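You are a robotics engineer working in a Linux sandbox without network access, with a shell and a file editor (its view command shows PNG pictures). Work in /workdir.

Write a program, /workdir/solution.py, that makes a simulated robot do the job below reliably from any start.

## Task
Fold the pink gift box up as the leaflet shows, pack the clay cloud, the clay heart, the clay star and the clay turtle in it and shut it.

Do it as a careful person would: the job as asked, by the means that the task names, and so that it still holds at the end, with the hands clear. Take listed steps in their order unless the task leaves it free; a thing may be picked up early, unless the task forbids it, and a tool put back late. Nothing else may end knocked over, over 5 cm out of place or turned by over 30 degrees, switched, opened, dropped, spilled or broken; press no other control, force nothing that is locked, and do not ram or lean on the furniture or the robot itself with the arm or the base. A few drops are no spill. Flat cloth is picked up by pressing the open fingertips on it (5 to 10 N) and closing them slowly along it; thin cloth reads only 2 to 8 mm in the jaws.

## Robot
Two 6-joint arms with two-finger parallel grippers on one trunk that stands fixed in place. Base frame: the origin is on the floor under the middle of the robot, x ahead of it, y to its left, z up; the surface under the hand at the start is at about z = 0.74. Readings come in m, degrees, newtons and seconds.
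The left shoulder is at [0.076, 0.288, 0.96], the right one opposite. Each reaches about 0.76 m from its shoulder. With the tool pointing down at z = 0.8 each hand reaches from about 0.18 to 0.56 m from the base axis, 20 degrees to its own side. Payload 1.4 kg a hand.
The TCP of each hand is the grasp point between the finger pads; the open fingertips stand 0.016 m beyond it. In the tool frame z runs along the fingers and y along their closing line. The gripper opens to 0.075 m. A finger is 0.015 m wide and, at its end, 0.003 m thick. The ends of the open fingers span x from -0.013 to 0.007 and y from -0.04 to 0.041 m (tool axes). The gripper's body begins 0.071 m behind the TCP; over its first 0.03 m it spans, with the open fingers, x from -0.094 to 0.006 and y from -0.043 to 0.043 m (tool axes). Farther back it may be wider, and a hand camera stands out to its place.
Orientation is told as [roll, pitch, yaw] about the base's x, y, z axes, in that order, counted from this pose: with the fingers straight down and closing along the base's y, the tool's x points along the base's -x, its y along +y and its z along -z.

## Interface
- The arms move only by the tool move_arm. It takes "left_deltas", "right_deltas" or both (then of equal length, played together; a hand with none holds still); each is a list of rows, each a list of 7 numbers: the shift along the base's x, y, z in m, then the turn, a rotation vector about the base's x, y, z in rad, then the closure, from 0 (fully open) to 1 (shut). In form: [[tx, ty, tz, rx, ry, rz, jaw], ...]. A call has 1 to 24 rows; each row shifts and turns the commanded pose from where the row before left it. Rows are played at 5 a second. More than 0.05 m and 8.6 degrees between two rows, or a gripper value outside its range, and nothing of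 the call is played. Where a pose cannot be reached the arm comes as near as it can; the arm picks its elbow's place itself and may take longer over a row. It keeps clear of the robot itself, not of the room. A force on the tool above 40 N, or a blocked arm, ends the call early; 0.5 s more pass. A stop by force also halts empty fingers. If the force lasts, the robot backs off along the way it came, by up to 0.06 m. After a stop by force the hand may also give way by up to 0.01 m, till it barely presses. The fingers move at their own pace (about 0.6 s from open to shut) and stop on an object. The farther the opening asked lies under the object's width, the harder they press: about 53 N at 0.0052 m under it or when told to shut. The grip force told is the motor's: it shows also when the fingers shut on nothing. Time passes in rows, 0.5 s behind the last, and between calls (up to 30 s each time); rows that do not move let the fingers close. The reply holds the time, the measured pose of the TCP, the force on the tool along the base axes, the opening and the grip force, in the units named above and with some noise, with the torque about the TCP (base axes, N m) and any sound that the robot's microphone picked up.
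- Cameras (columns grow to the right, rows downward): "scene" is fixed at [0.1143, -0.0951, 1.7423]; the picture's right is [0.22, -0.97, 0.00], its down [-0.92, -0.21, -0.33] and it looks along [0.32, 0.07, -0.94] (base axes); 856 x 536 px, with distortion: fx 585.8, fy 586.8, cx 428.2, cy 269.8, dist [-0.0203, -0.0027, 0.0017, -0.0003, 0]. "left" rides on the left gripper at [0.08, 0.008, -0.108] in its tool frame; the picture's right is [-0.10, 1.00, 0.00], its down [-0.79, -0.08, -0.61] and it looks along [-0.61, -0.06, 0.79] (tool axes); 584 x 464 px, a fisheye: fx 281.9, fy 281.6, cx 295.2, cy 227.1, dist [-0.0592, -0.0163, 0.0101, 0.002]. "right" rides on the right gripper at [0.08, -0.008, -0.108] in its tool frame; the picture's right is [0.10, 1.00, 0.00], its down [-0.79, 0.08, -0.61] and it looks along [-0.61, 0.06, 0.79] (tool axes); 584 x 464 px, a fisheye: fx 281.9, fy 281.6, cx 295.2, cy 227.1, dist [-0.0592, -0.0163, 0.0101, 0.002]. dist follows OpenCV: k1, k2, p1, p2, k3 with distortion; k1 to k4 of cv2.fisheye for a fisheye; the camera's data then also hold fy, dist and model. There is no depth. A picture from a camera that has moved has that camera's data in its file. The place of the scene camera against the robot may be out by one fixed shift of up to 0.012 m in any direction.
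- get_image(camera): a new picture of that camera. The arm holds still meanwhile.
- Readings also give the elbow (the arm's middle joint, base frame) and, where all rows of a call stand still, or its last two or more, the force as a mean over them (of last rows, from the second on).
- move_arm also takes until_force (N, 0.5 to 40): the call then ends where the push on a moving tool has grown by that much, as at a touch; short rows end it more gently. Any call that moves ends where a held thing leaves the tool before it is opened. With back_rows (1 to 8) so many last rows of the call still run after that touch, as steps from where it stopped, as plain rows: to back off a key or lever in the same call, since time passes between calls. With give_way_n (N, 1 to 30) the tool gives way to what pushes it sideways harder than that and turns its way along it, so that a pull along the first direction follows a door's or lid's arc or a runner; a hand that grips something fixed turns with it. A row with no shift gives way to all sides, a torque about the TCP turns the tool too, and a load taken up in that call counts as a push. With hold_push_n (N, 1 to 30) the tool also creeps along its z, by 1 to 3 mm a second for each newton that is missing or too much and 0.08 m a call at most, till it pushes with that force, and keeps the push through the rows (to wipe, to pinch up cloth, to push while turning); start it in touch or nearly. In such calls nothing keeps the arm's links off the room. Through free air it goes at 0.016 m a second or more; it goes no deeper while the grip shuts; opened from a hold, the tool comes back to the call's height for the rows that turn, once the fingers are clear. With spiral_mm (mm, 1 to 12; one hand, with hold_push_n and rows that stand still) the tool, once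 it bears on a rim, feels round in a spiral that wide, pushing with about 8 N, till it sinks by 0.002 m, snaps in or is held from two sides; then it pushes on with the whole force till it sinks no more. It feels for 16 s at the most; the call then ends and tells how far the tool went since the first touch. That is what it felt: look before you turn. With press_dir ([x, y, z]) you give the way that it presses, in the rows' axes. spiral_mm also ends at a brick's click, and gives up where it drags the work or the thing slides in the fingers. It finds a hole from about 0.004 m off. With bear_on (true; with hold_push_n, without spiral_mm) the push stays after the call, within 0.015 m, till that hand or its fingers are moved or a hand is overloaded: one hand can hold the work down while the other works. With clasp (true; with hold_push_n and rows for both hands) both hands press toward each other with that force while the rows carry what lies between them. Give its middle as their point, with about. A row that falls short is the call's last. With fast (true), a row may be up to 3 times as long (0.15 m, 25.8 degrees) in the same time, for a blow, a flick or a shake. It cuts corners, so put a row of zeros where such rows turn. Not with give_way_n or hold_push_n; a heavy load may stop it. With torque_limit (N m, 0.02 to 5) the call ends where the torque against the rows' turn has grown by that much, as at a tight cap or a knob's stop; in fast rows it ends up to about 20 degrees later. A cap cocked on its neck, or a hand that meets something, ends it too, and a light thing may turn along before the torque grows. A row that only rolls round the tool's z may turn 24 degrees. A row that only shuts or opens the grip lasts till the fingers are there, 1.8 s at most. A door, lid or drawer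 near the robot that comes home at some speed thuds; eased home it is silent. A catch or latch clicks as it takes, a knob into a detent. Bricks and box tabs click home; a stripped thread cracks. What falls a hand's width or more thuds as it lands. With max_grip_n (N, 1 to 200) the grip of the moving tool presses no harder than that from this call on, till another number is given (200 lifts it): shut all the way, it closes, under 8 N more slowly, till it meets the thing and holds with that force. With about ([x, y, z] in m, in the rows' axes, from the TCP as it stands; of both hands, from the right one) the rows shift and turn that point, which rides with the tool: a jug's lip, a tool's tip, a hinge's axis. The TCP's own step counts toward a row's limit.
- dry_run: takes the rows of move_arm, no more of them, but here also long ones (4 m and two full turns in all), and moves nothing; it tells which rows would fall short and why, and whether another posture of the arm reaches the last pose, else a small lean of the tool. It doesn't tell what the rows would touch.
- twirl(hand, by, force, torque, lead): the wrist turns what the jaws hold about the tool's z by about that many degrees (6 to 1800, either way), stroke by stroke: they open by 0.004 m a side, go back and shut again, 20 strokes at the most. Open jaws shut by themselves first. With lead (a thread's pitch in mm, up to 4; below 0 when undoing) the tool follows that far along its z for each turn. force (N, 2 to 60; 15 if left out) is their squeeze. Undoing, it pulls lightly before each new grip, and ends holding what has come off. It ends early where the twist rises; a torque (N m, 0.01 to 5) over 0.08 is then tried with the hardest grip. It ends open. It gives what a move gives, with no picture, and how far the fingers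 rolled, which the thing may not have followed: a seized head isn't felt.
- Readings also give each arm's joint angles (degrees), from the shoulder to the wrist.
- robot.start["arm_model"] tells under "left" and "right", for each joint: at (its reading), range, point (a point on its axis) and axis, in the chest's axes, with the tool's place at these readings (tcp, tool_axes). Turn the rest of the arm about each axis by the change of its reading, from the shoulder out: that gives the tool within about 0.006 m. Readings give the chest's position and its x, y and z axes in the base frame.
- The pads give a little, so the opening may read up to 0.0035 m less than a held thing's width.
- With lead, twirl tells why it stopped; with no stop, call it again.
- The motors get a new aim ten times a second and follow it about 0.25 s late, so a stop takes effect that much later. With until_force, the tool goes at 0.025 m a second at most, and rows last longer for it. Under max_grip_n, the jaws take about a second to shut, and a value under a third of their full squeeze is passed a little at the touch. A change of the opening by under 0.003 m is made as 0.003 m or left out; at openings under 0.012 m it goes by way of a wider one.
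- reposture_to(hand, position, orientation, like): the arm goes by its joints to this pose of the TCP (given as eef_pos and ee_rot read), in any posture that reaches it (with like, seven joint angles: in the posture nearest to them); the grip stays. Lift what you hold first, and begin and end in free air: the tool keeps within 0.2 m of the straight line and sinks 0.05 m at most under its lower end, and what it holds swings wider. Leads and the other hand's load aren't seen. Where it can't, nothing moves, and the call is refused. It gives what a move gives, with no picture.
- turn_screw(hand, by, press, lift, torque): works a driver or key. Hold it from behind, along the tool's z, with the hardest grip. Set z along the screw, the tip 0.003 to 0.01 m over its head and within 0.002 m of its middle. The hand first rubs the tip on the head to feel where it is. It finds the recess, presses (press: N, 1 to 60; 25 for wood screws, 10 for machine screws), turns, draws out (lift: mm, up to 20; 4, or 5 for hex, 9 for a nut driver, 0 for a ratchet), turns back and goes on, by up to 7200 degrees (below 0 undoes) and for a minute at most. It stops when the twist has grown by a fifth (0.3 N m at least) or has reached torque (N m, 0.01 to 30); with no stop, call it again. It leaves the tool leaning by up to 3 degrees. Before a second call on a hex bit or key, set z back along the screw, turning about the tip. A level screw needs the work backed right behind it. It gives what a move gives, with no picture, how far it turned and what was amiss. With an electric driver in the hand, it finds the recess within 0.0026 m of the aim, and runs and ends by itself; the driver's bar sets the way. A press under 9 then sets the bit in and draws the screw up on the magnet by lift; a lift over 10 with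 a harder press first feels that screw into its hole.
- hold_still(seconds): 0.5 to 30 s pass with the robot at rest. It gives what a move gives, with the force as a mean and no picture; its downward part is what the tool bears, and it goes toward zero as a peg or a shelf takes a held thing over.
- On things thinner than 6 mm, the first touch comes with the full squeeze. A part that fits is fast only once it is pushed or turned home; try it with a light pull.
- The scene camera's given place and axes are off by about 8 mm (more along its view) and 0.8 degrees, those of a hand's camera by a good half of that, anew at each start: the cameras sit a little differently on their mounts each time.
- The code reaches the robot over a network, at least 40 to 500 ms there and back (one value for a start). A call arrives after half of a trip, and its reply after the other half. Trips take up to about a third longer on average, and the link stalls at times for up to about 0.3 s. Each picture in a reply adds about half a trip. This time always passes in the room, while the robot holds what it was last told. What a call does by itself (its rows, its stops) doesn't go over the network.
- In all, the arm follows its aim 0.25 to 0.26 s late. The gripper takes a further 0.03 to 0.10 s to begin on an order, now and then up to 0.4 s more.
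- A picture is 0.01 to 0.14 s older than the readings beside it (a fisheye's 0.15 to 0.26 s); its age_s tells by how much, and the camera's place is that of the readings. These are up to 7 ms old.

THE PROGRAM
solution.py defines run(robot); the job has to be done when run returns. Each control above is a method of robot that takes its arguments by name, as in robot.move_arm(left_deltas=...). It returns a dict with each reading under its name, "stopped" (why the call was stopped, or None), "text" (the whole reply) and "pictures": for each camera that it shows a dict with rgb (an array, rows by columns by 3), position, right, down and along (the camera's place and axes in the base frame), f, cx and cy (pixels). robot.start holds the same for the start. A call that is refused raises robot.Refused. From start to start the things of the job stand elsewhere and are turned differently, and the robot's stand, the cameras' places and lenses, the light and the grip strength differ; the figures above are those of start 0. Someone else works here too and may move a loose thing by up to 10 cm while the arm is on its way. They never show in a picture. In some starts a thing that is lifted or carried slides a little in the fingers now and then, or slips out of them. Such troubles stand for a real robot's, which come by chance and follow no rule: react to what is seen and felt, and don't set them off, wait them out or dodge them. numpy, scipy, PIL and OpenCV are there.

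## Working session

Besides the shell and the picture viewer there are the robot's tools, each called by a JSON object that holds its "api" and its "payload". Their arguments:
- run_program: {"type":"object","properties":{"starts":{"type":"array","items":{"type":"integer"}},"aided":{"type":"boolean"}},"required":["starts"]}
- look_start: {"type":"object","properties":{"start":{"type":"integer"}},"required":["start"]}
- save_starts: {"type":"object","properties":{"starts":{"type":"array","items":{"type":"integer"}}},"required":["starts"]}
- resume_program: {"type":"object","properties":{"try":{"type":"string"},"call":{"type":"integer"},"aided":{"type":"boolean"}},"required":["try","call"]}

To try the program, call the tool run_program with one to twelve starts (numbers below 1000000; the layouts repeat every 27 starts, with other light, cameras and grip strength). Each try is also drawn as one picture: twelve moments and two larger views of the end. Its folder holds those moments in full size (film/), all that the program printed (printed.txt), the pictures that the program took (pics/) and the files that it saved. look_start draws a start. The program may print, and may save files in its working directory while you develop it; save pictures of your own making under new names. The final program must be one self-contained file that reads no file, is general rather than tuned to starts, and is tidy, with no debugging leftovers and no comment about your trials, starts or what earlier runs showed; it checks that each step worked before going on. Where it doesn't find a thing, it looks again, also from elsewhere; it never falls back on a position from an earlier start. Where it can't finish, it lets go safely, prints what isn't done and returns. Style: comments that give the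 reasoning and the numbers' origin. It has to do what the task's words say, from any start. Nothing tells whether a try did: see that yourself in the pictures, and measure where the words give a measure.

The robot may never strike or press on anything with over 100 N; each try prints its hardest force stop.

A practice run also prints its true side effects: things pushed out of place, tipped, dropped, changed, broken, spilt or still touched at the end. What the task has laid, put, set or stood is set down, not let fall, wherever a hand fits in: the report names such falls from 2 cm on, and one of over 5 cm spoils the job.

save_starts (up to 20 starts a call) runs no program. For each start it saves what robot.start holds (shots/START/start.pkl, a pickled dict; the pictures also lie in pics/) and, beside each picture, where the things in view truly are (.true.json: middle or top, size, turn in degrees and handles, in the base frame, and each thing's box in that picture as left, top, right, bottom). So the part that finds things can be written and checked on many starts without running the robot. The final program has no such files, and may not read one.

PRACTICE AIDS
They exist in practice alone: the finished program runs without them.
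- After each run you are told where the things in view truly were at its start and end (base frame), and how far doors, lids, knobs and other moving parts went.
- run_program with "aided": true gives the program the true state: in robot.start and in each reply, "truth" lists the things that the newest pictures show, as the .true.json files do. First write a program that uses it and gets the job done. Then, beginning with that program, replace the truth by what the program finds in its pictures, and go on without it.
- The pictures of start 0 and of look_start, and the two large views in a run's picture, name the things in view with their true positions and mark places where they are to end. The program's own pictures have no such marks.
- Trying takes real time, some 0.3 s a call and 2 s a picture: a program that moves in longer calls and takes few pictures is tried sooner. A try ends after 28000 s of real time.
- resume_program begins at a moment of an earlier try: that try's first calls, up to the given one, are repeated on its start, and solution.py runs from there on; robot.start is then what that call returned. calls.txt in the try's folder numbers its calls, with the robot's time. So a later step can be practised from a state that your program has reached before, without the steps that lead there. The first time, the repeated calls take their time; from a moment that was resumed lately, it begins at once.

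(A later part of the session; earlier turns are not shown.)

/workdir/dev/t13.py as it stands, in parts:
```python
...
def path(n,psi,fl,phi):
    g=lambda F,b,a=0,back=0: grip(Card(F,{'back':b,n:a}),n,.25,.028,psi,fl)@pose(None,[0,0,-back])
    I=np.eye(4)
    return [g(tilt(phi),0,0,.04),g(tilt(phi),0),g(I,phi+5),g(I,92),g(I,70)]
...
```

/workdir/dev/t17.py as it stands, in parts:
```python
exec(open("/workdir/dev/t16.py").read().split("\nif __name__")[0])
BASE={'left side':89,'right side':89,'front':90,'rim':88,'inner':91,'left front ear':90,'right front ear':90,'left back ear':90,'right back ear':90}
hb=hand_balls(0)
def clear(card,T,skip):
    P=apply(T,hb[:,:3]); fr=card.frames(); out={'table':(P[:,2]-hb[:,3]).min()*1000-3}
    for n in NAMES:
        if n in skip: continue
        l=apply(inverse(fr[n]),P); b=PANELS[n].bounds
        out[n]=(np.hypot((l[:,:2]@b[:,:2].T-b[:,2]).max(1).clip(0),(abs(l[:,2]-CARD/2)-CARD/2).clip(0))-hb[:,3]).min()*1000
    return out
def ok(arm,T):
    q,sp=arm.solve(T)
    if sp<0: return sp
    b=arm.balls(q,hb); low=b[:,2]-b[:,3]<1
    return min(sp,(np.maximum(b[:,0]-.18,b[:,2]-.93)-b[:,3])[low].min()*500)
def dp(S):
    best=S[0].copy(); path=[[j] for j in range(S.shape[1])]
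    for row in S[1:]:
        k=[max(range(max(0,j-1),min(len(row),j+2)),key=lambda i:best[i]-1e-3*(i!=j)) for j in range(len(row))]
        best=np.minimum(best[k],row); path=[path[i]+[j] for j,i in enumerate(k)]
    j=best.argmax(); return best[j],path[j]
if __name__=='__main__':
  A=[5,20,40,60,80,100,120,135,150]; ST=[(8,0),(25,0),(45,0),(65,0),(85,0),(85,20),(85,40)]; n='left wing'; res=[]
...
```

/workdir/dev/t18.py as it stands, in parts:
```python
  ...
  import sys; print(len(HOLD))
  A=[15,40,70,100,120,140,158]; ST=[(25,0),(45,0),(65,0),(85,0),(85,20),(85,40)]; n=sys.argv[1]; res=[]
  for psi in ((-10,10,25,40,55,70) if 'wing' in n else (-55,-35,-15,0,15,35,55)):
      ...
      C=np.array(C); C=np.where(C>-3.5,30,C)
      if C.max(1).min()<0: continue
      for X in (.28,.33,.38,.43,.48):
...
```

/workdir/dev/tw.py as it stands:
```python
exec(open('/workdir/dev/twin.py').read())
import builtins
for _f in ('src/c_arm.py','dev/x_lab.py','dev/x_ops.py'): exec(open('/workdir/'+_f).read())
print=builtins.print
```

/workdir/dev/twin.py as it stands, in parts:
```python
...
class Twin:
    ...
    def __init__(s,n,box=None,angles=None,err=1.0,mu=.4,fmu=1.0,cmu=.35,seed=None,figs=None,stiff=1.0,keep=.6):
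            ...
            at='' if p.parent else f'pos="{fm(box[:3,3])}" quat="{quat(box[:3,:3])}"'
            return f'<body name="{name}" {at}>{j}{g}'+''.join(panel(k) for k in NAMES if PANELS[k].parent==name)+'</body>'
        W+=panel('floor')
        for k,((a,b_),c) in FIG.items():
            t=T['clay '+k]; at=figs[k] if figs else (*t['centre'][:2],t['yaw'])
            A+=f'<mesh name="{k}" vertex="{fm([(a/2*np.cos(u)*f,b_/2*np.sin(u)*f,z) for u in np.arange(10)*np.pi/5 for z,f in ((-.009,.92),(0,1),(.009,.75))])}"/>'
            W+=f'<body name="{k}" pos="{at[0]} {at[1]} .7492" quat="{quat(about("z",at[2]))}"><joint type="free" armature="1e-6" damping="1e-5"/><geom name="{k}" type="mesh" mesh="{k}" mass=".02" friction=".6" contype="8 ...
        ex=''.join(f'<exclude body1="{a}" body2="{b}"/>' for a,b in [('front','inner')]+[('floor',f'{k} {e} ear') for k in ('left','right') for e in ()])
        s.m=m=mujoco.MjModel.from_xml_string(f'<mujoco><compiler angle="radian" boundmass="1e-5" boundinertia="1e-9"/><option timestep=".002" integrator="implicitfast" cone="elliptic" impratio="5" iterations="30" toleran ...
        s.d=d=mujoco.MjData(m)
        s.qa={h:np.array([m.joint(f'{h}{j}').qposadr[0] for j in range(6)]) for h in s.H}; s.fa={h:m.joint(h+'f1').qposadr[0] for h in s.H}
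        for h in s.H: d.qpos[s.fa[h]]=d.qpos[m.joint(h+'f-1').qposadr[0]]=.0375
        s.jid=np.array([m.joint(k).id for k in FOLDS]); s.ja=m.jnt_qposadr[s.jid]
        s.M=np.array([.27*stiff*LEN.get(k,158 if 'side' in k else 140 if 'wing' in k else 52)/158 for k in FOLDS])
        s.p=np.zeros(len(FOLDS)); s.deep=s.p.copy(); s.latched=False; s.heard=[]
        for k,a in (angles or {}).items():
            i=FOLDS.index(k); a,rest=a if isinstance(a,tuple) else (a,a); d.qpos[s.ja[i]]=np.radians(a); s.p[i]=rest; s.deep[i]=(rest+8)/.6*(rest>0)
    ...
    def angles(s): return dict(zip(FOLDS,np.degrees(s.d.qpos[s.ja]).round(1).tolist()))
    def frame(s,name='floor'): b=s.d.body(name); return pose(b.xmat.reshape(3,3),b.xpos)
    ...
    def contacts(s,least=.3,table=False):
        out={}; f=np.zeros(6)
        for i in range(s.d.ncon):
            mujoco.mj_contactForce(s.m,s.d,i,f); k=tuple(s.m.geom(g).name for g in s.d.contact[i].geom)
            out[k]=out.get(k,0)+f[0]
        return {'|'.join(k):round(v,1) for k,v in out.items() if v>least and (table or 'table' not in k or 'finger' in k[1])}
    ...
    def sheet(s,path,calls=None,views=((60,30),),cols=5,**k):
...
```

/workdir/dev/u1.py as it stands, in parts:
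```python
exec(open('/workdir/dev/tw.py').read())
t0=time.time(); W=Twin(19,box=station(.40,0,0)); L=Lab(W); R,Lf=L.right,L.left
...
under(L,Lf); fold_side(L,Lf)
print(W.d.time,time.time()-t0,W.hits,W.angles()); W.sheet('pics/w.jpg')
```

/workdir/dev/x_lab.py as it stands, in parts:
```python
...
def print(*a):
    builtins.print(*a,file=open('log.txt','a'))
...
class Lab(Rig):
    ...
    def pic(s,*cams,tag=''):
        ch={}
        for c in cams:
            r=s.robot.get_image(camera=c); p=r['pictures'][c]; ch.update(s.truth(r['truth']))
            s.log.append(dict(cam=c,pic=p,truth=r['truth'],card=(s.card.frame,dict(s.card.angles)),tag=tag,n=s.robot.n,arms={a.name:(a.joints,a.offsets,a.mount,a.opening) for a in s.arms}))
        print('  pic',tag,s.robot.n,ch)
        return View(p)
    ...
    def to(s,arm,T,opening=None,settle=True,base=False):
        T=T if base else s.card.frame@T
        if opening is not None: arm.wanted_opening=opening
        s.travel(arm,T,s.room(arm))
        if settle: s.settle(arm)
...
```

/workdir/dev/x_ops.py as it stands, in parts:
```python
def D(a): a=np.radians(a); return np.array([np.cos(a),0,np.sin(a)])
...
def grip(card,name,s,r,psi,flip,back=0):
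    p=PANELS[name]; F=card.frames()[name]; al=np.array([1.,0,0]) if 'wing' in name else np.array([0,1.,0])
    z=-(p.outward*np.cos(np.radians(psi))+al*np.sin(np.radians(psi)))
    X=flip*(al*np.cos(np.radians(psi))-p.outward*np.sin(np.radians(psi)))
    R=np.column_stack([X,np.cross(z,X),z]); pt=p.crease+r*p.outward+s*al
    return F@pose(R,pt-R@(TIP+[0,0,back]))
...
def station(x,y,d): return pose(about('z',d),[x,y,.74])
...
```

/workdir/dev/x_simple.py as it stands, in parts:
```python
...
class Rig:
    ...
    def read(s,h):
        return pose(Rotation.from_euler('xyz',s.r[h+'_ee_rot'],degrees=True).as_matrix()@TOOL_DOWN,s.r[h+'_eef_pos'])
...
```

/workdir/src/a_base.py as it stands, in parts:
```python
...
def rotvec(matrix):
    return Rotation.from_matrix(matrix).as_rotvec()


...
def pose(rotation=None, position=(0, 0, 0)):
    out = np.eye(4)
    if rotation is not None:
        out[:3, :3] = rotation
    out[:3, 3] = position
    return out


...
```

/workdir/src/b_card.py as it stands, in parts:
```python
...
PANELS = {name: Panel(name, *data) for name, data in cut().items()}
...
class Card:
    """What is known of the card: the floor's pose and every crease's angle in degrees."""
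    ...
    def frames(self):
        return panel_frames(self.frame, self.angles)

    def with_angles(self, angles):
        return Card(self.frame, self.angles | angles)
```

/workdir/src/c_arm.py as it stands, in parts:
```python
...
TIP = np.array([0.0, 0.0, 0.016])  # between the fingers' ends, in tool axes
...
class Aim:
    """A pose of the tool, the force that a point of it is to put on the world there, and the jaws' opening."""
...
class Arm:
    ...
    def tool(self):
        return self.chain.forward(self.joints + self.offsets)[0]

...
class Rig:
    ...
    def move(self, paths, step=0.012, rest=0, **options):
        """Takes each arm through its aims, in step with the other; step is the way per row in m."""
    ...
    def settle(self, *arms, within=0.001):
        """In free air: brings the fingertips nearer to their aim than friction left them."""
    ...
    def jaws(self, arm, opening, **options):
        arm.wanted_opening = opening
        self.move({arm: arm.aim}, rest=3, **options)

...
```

```bash
cd /workdir; sed -i 's/140,158\]/135,150]/; s/if C.max(1).min()<0: continue/if C.max(1).min()<0: print("no",psi,fl,C.max(1).round()); continue/' dev/t18.py
(python3 dev/t18.py 'left wing') > /tmp/a.txt 2>&1 & python3 dev/t18.py flap > /tmp/b.txt 2>&1; wait; cat /tmp/a.txt; echo; cat /tmp/b.txt
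```

```text
132
no 55 -1 [30. 30. 30. 30. 30. -7. -8.]
no 70 -1 [ 30.  -6.  -7.  -6.  -8.  -7. -10.]
21 21 right 0.48 -0.07 -180 70 1 2222222 (('right', -0.04, 180, 25), 45) leaf 21 x 0.29
17 17 right 0.43 -0.14 -180 70 1 2222222 (('right', -0.04, 180, 25), 49) leaf 94 x 0.24
29 29 right 0.43 -0.14 -165 70 1 2222222 (('front', -0.04, 0, 45), 133) leaf 84 x 0.23
28 28 right 0.43 -0.07 -165 70 1 2222222 (('front', -0.04, 0, 45), 133) leaf 40 x 0.23
27 27 right 0.43 -0.07 -150 70 1 2222222 (('front', 0, 0, 45), 122) leaf 57 x 0.23
26 26 right 0.43 -0.14 -150 70 1 2222222 (('front', -0.04, 0, 45), 133) leaf 91 x 0.23
30 30 right 0.48 -0.07 -135 70 1 1111222 (('front', -0.04, 0, 45), 133) leaf 27 x 0.25
28 28 right 0.43 -0.07 -135 70 1 1112222 (('front', 0.04, 0, 45), 115) leaf 64 x 0.2
30 30 right 0.38 0 -120 70 1 1111222 (('front', 0.04, 0, 25), 88) leaf 41 x 0.17
30 30 right 0.38 0.07 -120 70 1 1111222 (('front', 0.04, 0, 25), 85) leaf 41 x 0.17
25 25 right 0.38 0.07 -105 70 1 0011222 (('front', 0.04, 0, 25), 89) leaf 53 x 0.2
22 22 right 0.33 0.07 -105 70 1 1111223 (('left', 0, 0, 45), 61) leaf 103 x 0.16
14 14 right 0.28 0.07 -90 70 1 1112222 (('left', -0.04, 0, 25), 74) leaf 143 x 0.16
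7 7 right 0.28 0 -90 70 1 1122222 (('left', -0.04, 0, 25), 77) leaf 131 x 0.16
6 6 left 0.43 -0.14 105 70 1 2210000 (('floor', -0.03, -0.03, 22, 300, 270), 114) leaf 35 x 0.26
6 6 left 0.43 -0.07 105 70 1 2210000 (('front', -0.04, 180, 25), 138) leaf 35 x 0.26
7 7 left 0.48 -0.14 120 70 1 2100000 (('front', 0.04, 180, 25), 134) leaf 38 x 0.26
7 7 left 0.48 -0.07 120 70 1 2100000 (('front', 0.04, 180, 25), 146) leaf 21 x 0.26
7 7 left 0.48 -0.07 135 70 1 2222222 (('front', 0.04, 180, 45), 64) leaf 50 x 0.29
7 7 left 0.48 0 135 70 1 2222222 (('front', 0.04, 180, 45), 77) leaf 30 x 0.29
14 14 left 0.48 0 150 70 1 2222222 (('front', 0.04, 180, 45), 52) leaf 1 x 0.29
7 7 right 0.43 -0.14 165 70 1 2222222 (('right', -0.04, 180, 25), 35) leaf 114 x 0.23

132
no -55 1 [30. 30. 30. 30. -8. -8. -8.]
no -55 -1 [ 30.  30.  30.  30.  30. -10. -12.]
no -35 1 [ 30.  30.  30.  30.  -6.  -8. -10.]
no -35 -1 [ 30.  30.  30.  30.  30.  30. -10.]
no -15 1 [ 30.  30.  30.  30.  30.  -6. -10.]
no 0 1 [ 30.  30.  30.  30.  30.  30. -11.]
no 0 -1 [ 30.  30.  30.  30.  30.  30. -11.]
no 15 -1 [ 30.  30.  30.  30.  30.  -6. -10.]
no 35 1 [ 30.  30.  30.  30.  30.  30. -10.]
no 35 -1 [ 30.  30.  30.  30.  -6.  -8. -10.]
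no 55 1 [ 30.  30.  30.  30.  30. -10. -12.]
no 55 -1 [30. 30. 30. 30. -8. -8. -8.]
5 5 right 0.38 -0.14 -90 -15 -1 2110000 (('right', -0.04, 0, 45), 44) leaf 113 x 0.3
13 13 right 0.43 -0.14 -75 -15 -1 2100000 (('front', 0.04, 0, 45), 53) leaf 84 x 0.33
13 13 right 0.48 -0.14 -75 -15 -1 2100000 (('front', 0.04, 0, 45), 53) leaf 70 x 0.38
12 12 right 0.38 -0.07 -60 -15 -1 2100000 (('left', -0.04, 0, 45), 91) leaf 121 x 0.27
11 11 right 0.43 -0.07 -60 -15 -1 2100000 (('left', -0.04, 0, 45), 91) leaf 71 x 0.32
12 12 right 0.33 0 -45 -15 -1 2100000 (('left', -0.04, 0, 25), 59) leaf 85 x 0.22
11 11 right 0.33 0.07 -45 -15 -1 2100000 (('left', -0.04, 0, 25), 59) leaf 38 x 0.22
9 9 right 0.28 0.07 -30 -15 -1 2100000 (('left', -0.04, 0, -15), 30) leaf 16 x 0.17
9 9 left 0.33 0.07 60 15 1 2100000 (('right', -0.04, 0, 25), 59) leaf 1 x 0.22
4 4 left 0.33 -0.07 60 15 1 2100000 (('right', -0.04, 0, 45), 38) leaf 1 x 0.22
4 4 left 0.33 0.07 75 15 1 2100000 (('right', -0.04, 0, 45), 37) leaf 60 x 0.23
```

```bash
cd /workdir; cat > dev/t19.py <<'E'
exec(open("/workdir/dev/t18.py").read().split("\nif __name__")[0])
import sys
top=float(sys.argv[1]); A=np.linspace(8,top,6); ST=[(25,0),(45,0),(65,0),(85,0)]; arm=arms['right']; T={}
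for n in ('left wing','right wing','flap'):
  for psi in ((-10,10,25,40,55,70) if 'wing' in n else (-35,-15,0,15,35)):
    for fl in (1,-1):
      s=.225+.025*(psi>20) if 'wing' in n else .02*np.sign(psi); G=[]; C=[]
      for a in A:
        cs=[Card(np.eye(4),BASE|{'back':t[0],'lid':t[1],n:a}|({'left wing':95,'right wing':95} if n=='flap' else {})) for t in ST]; G.append([grip(c,n,s,.028,psi,fl) for c in cs]); C.append([min(clear(c,T_,[n]).values()) for c,T_ in zip(cs,G[-1])])
      c=Card(np.eye(4),BASE|{'back':47}); st=[grip(c,n,s,r,psi,fl) for r in (.07,-.03)]
      T[n,psi,fl]=(G,np.where(np.array(C)>-3.5,40,C),st)
res=[]
for X in (.28,.32,.36,.40,.44):
  for Y in (-.07,0,.07,.14):
    for d in range(-135,-29,15):
      B=station(X,Y,d); out=[]; balls=[]
      for n in ('left wing','right wing','flap'):
        best=(-99,); bs=(-99,)
        for (m,psi,fl),(G,C,st) in T.items():
          if m!=n: continue
          if psi<=45 or fl==1: bs=max(bs,(round(min(ok(arm,B@x) for x in st)),psi,fl))
          if max(ok(arm,B@x) for x in G[-1])<0 or ok(arm,B@G[0][1])<0: continue
          S=np.minimum(C,[[ok(arm,B@x) for x in row] for row in G]); S[0,[0,2,3]]=-50; b,p=dp(S); best=max(best,(round(b),psi,fl,''.join(map(str,p))))
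        out+=[best,bs]
      res.append((min(o[0] for o in out),X,Y,d,out))
res.sort(key=lambda r:-r[0])
for r in res[:10]: print(*r)
E
python3 dev/t19.py 125 > /tmp/a.txt & python3 dev/t19.py 110 > /tmp/b.txt; wait; cat /tmp/a.txt; echo; cat /tmp/b.txt
```

```text
-99 0.28 -0.07 -135 [(7, 55, 1, '122222'), (-7, 25, 1), (-99,), (-21, 10, 1), (-99,), (-20, 35, -1)]
-99 0.28 -0.07 -120 [(10, 55, 1, '112222'), (8, 70, 1), (-99,), (-19, -10, 1), (-99,), (-4, 35, -1)]
-99 0.28 -0.07 -105 [(14, 70, 1, '122222'), (7, 70, 1), (-99,), (-16, -10, -1), (-4, 15, -1, '110000'), (5, 0, -1)]
-99 0.28 -0.07 -90 [(-99,), (-14, 70, 1), (-99,), (-10, 25, 1), (-4, 15, -1, '100000'), (2, 0, -1)]
-99 0.28 -0.07 -75 [(-99,), (-48, 70, 1), (-99,), (-28, 70, 1), (6, 0, -1, '100000'), (4, -15, -1)]
-99 0.28 -0.07 -60 [(-99,), (-99,), (-8, 70, -1, '100000'), (-8, 70, 1), (9, -15, -1, '100000'), (13, -35, -1)]
-99 0.28 -0.07 -45 [(-99,), (-99,), (3, 40, -1, '100122'), (8, 40, -1), (0, -35, -1, '100000'), (-5, -35, -1)]
-99 0.28 -0.07 -30 [(-99,), (-99,), (9, 10, -1, '111111'), (11, 25, -1), (-8, -35, 1, '100000'), (-15, -35, 1)]
-99 0.28 0 -135 [(7, 55, 1, '122222'), (-7, 25, 1), (-99,), (-23, 25, 1), (-99,), (-20, 35, -1)]
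-99 0.28 0 -120 [(10, 55, 1, '122222'), (10, 55, 1), (-99,), (-26, 10, -1), (-99,), (3, 35, -1)]

-99 0.28 -0.07 -135 [(8, 40, 1, '111122'), (-7, 25, 1), (-99,), (-21, 10, 1), (-99,), (-20, 35, -1)]
-99 0.28 -0.07 -120 [(10, 55, 1, '111222'), (8, 70, 1), (-99,), (-19, -10, 1), (-99,), (-4, 35, -1)]
-99 0.28 -0.07 -105 [(14, 70, 1, '111111'), (7, 70, 1), (-99,), (-16, -10, -1), (6, 15, -1, '110000'), (5, 0, -1)]
-99 0.28 -0.07 -90 [(-99,), (-14, 70, 1), (-99,), (-10, 25, 1), (3, 15, -1, '100000'), (2, 0, -1)]
-99 0.28 -0.07 -75 [(-99,), (-48, 70, 1), (-99,), (-28, 70, 1), (6, 0, -1, '100000'), (4, -15, -1)]
-99 0.28 -0.07 -60 [(-99,), (-99,), (-8, 70, -1, '111111'), (-8, 70, 1), (12, -35, -1, '100000'), (13, -35, -1)]
-99 0.28 -0.07 -45 [(-99,), (-99,), (18, 55, -1, '112222'), (8, 40, -1), (16, -35, -1, '100000'), (-5, -35, -1)]
-99 0.28 -0.07 -30 [(-99,), (-99,), (22, 40, -1, '111112'), (11, 25, -1), (-8, -35, 1, '100000'), (-15, -35, 1)]
-99 0.28 0 -135 [(7, 55, 1, '122222'), (-7, 25, 1), (-99,), (-23, 25, 1), (-99,), (-20, 35, -1)]
-99 0.28 0 -120 [(10, 55, 1, '122222'), (10, 55, 1), (-99,), (-26, 10, -1), (-99,), (3, 35, -1)]
```

```bash
cd /workdir
cat > dev/t20.py <<'E'
exec(open("/workdir/dev/t18.py").read().split("\nif __name__")[0])
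import sys
top=float(sys.argv[1]); A=np.linspace(12,top,7); ST=[(25,0),(38,0),(50,0),(65,0),(80,0)]; arm=arms['right']; T={}
for n in ('left wing','right wing'):
  for psi in (55,65,75,85):
      fl=1; s=.245; G=[]; C=[]
      for a in A:
        cs=[Card(np.eye(4),BASE|{'back':t[0],'lid':t[1],n:a}) for t in ST]; G.append([grip(c,n,s,.028,psi,fl) for c in cs]); C.append([min(clear(c,T_,[n]).values()) for c,T_ in zip(cs,G[-1])])
      st=[[grip(Card(np.eye(4),BASE|{'back':t[0]}),n,s,r,psi,fl) for r in (.04,-.03)] for t in ST[2:]]; print(n,psi,np.array(C)[:,2].round())
      T[n,psi,fl]=(G,np.where(np.array(C)>-3.5,40,C),st)
res=[]
for X in (.38,.42,.46,.50):
  for Y in (-.1,-.05,0,.05):
    for d in range(-180,-104,15):
      B=station(X,Y,d); out=[]
      for n in ('left wing','right wing'):
        best=(-99,); bs=(-99,)
        for (m,psi,fl),(G,C,st) in T.items():
          if m!=n: continue
          bs=max([bs]+[(round(min(ok(arm,B@x) for x in s_)),psi,i+2) for i,s_ in enumerate(st)])
          S=np.minimum(C,[[ok(arm,B@x) for x in row] for row in G]); S[0,[0,4]]=-50; b,p=dp(S); best=max(best,(round(b),psi,''.join(map(str,p))))
        out+=[best,bs]
      H=max((round(ok(arms['left'],B@tool([-.078,v,.028],90,l,at=(.006,0)))),v,l) for v in (-.03,0,.03) for l in (25,35,45))
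      res.append((min(o[0] for o in out+[H]),X,Y,d,out,H))
res.sort(key=lambda r:-r[0])
for r in res[:8]: print(*r)
E
python3 dev/t20.py 150 > /tmp/a.txt & python3 dev/t20.py 135 > /tmp/b.txt; wait; cat /tmp/a.txt; echo; tail -8 /tmp/b.txt
```

```text
left wing 55 [22. 22. 22. 22. 21. 16.  5.]
left wing 65 [21. 21. 21. 21. 20. 16. -2.]
left wing 75 [21. 21. 21. 21. 20. 15. -3.]
left wing 85 [21. 20. 20. 21. 20.  8. -4.]
right wing 55 [22. 22. 22. 22. 21. 16.  5.]
right wing 65 [21. 21. 21. 21. 20. 16. -2.]
right wing 75 [21. 21. 21. 21. 20. 15. -3.]
right wing 85 [21. 20. 20. 21. 20.  8. -4.]
21 0.5 -0.1 -150 [(38, 65, '2222223'), (50, 85, 3), (21, 75, '3333333'), (33, 85, 4)] (30, -0.03, 45)
21 0.5 -0.05 -150 [(39, 65, '2222223'), (47, 85, 3), (21, 75, '3333333'), (28, 85, 4)] (34, -0.03, 45)
21 0.5 0 -150 [(37, 75, '3222223'), (44, 75, 3), (21, 75, '3333333'), (22, 85, 4)] (60, -0.03, 45)
19 0.5 -0.1 -165 [(33, 75, '3333333'), (44, 65, 3), (26, 75, '3333333'), (24, 85, 4)] (19, -0.03, 45)
19 0.5 -0.05 -165 [(31, 75, '3333333'), (41, 55, 3), (19, 75, '3333333'), (22, 85, 3)] (25, -0.03, 45)
17 0.5 0.05 -120 [(34, 75, '1112223'), (51, 85, 2), (17, 75, '3210000'), (17, 75, 4)] (75, 0, 35)
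15 0.46 -0.1 -165 [(30, 75, '3333333'), (39, 55, 3), (15, 75, '3333333'), (26, 85, 4)] (29, -0.03, 45)
15 0.46 -0.05 -165 [(30, 75, '3333333'), (36, 55, 3), (15, 75, '3333333'), (19, 85, 4)] (34, -0.03, 45)

21 0.5 -0.1 -150 [(40, 85, '3333333'), (50, 85, 3), (21, 75, '3333333'), (33, 85, 4)] (30, -0.03, 45)
21 0.5 -0.05 -150 [(40, 85, '3333333'), (47, 85, 3), (21, 75, '3333333'), (28, 85, 4)] (34, -0.03, 45)
21 0.5 0 -150 [(40, 85, '3333332'), (44, 75, 3), (21, 75, '3333333'), (22, 85, 4)] (60, -0.03, 45)
20 0.5 -0.05 -165 [(37, 85, '3333333'), (41, 55, 3), (20, 85, '3333333'), (22, 85, 3)] (25, -0.03, 45)
20 0.5 0 -165 [(37, 85, '3333333'), (29, 55, 4), (20, 85, '3333333'), (22, 85, 3)] (29, -0.03, 45)
19 0.5 -0.1 -165 [(37, 85, '3333333'), (44, 65, 3), (26, 75, '3333333'), (24, 85, 4)] (19, -0.03, 45)
17 0.5 0.05 -120 [(40, 85, '2222222'), (51, 85, 2), (21, 85, '3322222'), (17, 75, 4)] (75, 0, 35)
16 0.5 -0.1 -135 [(40, 85, '2222233'), (41, 85, 2), (16, 85, '3333333'), (21, 75, 4)] (68, -0.03, 45)
```

```bash
cd /workdir; ls dev src
```

```text
dev:
calib.pkl
calib.py
calib2.py
dry.py
e1.py
e10.py
e11.py
e12.py
e13.py
e14.py
e2.py
e3.py
e4.py
e5.py
e6.py
e7.py
e8.py
e9.py
lg.sh
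lib.py
mk.sh
old_a_base.py
rect.py
sheet.py
stiff.py
t1.py
t10.py
t11.py
t12.py
t13.py
t14.py
t15.py
t16.py
t17.py
t18.py
t19.py
t2.py
t20.py
t3.py
t4.py
t5.py
t6.py
t7.py
t8.py
t9.py
tw.py
twin.py
u1.py
x_lab.py
x_ops.py
x_simple.py

src:
a_base.py
b_card.py
c_arm.py
```

```bash
cd /workdir; cat > dev/u2.py <<'E'
exec(open('/workdir/dev/tw.py').read())
import sys
TRAY={'left side':(89,80),'right side':(89,80),'front':(90,50),'rim':(89,50),'inner':(91,50),'left front ear':(90,82),'right front ear':(90,82),'left back ear':88,'right back ear':88}
FAR={'cloud':(.3,.4,0),'heart':(.4,.4,0),'star':(.7,-.4,0),'turtle':(.8,-.4,0)}
HG=tool([-.078,-.02,.028],90,42,at=(.006,0))
def tray(F,seed=0,**ang):
    W=Twin(19,box=F,angles=TRAY|{k.replace('_',' '):v for k,v in ang.items()},figs=FAR,fmu=.65,seed=seed); L=Lab(W); L.say=lambda *a:None; return W,L
def take(L):
    Lf=L.left; L.to(Lf,HG@pose(None,[0,0,-.045]),opening=.035); L.move({Lf:L.A(HG)}); L.settle(Lf); L.jaws(Lf,0,max_grip_n=60); L.move({Lf:L.A(HG,(0,0,-4))})
def st(W,tag,*k): a=W.angles(); F=W.frame(); print('%-8s'%tag,W.calls,{n:a[n] for n in ('back','lid')+k},(F[:3,3]*1000).round(),np.degrees(rotvec(F[:3,:3]@W.F0[:3,:3].T)).round(1),{n:float(v) for n,v in W.contacts().items() if 'right f' in n or 'wing' in n or 'flap' in n})
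def crease(L,W,name,s,psi,flip,taus,top,r=.026):
    R=L.right; G=lambda a,t,back=0: Aim(grip(L.card.with_angles({name:a,'back':t,'lid':0}),name,s,r,psi,flip,back))
    now=L.card.angles['back']+L.card.angles['lid']; a0=8
    L.to(R,G(a0,now,.045).tool,opening=.05,base=True); L.move({R:G(a0,now)}); L.settle(R)
    R.wanted_opening=0; L.move({R:G(a0,now)},rest=3,max_grip_n=50); st(W,'pinch',name)
    A=np.linspace(a0,top,14); T=np.interp(A,np.linspace(a0,top,len(taus)),taus); path=[G(a,t) for a,t in zip(A,T)]
    L.move({R:path},step=.02,rest=1); st(W,'top',name)
    L.move({R:path[:5:-1]},step=.025); L.jaws(R,.04); L.move({R:G(A[6],T[6],.05)}); L.pic('right'); st(W,'rest',name)
def staple(L,W,name,s,psi,flip,tau,r=.032):
    R=L.right
    def S(o,n,op,t=tau,f=0,back=0):
        c=L.card.with_angles({name:0,'back':t,'lid':0}); F=c.frames()[name]; T=grip(c,name,s,o,psi,flip,back)
        return Aim(pose(None,F[:3,2]*(n-op/2)-T[:3,0]*(.006 if flip*psi>20 else 0))@T,-f*F[:3,:3]@PANELS[name].outward,TIP,op)
    now=L.card.angles['back']+L.card.angles['lid']; a=L.card.angles[name]; o0=.043*np.cos(np.radians(a))+.02
    L.to(R,S(o0,.045,.075,now,back=.04).tool,opening=.075,base=True); L.move({R:[S(o0,.045,.075,now),S(o0,r,.045)]}); st(W,'ready',name)
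    for a in (100,120,140):
        c=r*D(a); L.move({R:S(c[0],c[2],c[2]+.008,f=(a-75)/14)},step=.008); st(W,'a%d'%a,name)
    L.move({R:S(-.028,.002,0.,f=2)},step=.008,rest=3,max_grip_n=30); st(W,'shut',name)
    L.move({R:[S(-.026,.03,.045),S(.025,.03,.05),S(.025,.03,.05,now),S(.025,.04,.075,now,back=.04)]}); L.pic('right'); st(W,'rest',name)
if __name__=='__main__':
    F=station(.49,-.07,-150); W,L=tray(F,int(sys.argv[1]),back=47); W.F0=F; take(L)
    for n in ('left wing','right wing'):
        crease(L,W,n,.245,72,1,[62,62],148); staple(L,W,n,.245,72,1,66)
    print(W.hits,W.d.time); W.sheet('pics/w.jpg',views=((20,25),),size=.45)
E
python3 dev/u2.py 0 2>&1 | cut -c1-260
```

```text
pinch    7 {'back': 44.1, 'lid': 0.1, 'left wing': 7.6} [490. -69. 740.] [-0.  -0.   0.6] {'right finger1|left wing': 32.6, 'right finger-1|left wing': 33.3, 'rim|right front ear': 2.0}
top      9 {'back': 55.3, 'lid': 3.0, 'left wing': 144.3} [490. -69. 742.] [-0.8  1.3  2.5] {'right finger1|left wing': 37.6, 'right finger-1|left wing': 37.0, 'front|right front ear': 0.3, 'rim|right front ear': 1.0}
  pic  13 {'box': ([0.483, -0.069, 0.742], -150, 1), 'rim': 89.7, 'left wing': 78.7}
rest     13 {'back': 45.1, 'lid': -0.5, 'left wing': 78.7} [483. -69. 741.] [-0.4  0.6  0.4] {'rim|right front ear': 0.4}
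ready    15 {'back': 44.8, 'lid': -0.5, 'left wing': 78.7} [481. -67. 741.] [-0.4  0.6  0.5] {'rim|right front ear': 0.9}
a100     16 {'back': 44.9, 'lid': -0.4, 'left wing': 78.7} [481. -66. 741.] [-0.4  0.7  0.3] {'rim|right front ear': 0.8}
a120     17 {'back': 44.5, 'lid': -0.5, 'left wing': 78.5} [480. -66. 741.] [-0.4  0.7  0.4] {'front|right front ear': 0.6, 'rim|right front ear': 1.2}
a140     18 {'back': 44.0, 'lid': -0.5, 'left wing': 78.7} [480. -65. 741.] [-0.4  0.7  0.5] {'rim|right front ear': 1.0}
shut     19 {'back': 45.0, 'lid': -0.4, 'left wing': 78.8} [480. -65. 741.] [-0.5  0.7  0.4] {'rim|right front ear': 0.7}
  pic  21 {'box': ([0.477, -0.065, 0.743], -150, 1)}
rest     21 {'back': 45.0, 'lid': -0.4, 'left wing': 78.7} [477. -65. 742.] [-0.7  1.2  0.4] {'front|right front ear': 0.5, 'rim|right front ear': 0.7}
   !! 27 {'stopped': 'stopped in row 1 (right hand): force'}
Traceback (most recent call last):
  File "/workdir/dev/u2.py", line 33, in <module>
    crease(L,W,n,.245,72,1,[62,62],148); staple(L,W,n,.245,72,1,66)
    ~~~~~~^^^^^^^^^^^^^^^^^^^^^^^^^^^^^
  File "/workdir/dev/u2.py", line 14, in crease
    L.to(R,G(a0,now,.045).tool,opening=.05,base=True); L.move({R:G(a0,now)}); L.settle(R)
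                                                       ~~~~~~^^^^^^^^^^^^^^^
  File "<string>", line 212, in move
  File "<string>", line 238, in play
Trouble: stopped in row 1 (right hand): force
```

```bash
cd /workdir; sed -i 's/impratio="5" iterations="30"/impratio="20" noslip_iterations="2" iterations="30"/' dev/twin.py; python3 - <<'E'
p='dev/u2.py'; s=open(p).read()
s=s.replace("""    for n in ('left wing','right wing'):
        crease(L,W,n,.245,72,1,[62,62],148); staple(L,W,n,.245,72,1,66)
""","""    try:
      for n in ('left wing','right wing'):
        crease(L,W,n,.245,72,1,[62,62],148); staple(L,W,n,.245,72,1,66)
    except Trouble as t: print(t,W.contacts())
""")
open(p,'w').write(s)
E
time python3 dev/u2.py 0 2>&1 | cut -c1-200
```

```text
pinch    7 {'back': 44.2, 'lid': 0.3, 'left wing': 7.2} [491. -71. 740.] [-0.  -0.   0.4] {'right finger1|left wing': 21.6, 'right finger-1|left wing': 22.6, 'rim|right front ear': 0.8, 'inner|right f
top      9 {'back': 56.5, 'lid': 3.2, 'left wing': 144.6} [488. -74. 742.] [-0.9  0.8  1.7] {'right body|flap': 1.2, 'right finger1|left wing': 37.9, 'right finger-1|left wing': 35.5, 'front|right fro
  pic  13 {'box': ([0.489, -0.072, 0.741], -150, 0), 'rim': 90.2, 'left wing': 78.8}
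rest     13 {'back': 44.8, 'lid': -0.4, 'left wing': 78.8} [489. -72. 740.] [-0.  -0.   0.2] {'front|right front ear': 0.4, 'rim|right front ear': 0.6}
ready    15 {'back': 44.8, 'lid': -0.5, 'left wing': 78.8} [489. -72. 740.] [-0.  0.  0.] {'rim|right front ear': 0.7}
a100     16 {'back': 44.7, 'lid': -0.5, 'left wing': 78.8} [490. -72. 740.] [-0.   0.   0.3] {'rim|right front ear': 0.7}
a120     17 {'back': 44.7, 'lid': -0.5, 'left wing': 78.8} [489. -73. 740.] [-0.   0.   0.2] {'rim|right front ear': 1.2}
a140     18 {'back': 44.8, 'lid': -0.5, 'left wing': 78.8} [490. -72. 740.] [-0.   0.   0.5] {'rim|right front ear': 0.6}
shut     19 {'back': 44.8, 'lid': -0.5, 'left wing': 78.8} [489. -73. 740.] [-0.   0.   0.1] {'rim|right front ear': 0.7}
  pic  21 {'box': ([0.489, -0.073, 0.741], -150, 0)}
rest     21 {'back': 44.8, 'lid': -0.5, 'left wing': 78.8} [489. -73. 740.] [-0.   0.   0.2] {'rim|right front ear': 1.2}
   !! 27 {'stopped': 'stopped in row 1 (right hand): force'}
stopped in row 1 (right hand): force {'stand|right finger1': np.float64(1.2), 'front|left finger1': np.float64(52.4), 'left finger-1|inner': np.float64(53.1), 'rim|left front ear': np.float64(0.7), 'r
{'right body|flap': (9, np.float64(1.3)), 'stand|right finger1': (23, np.float64(17.5))} 58.200000000024765
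real	0m11.899s
user	0m11.758s
sys	0m0.100s
```

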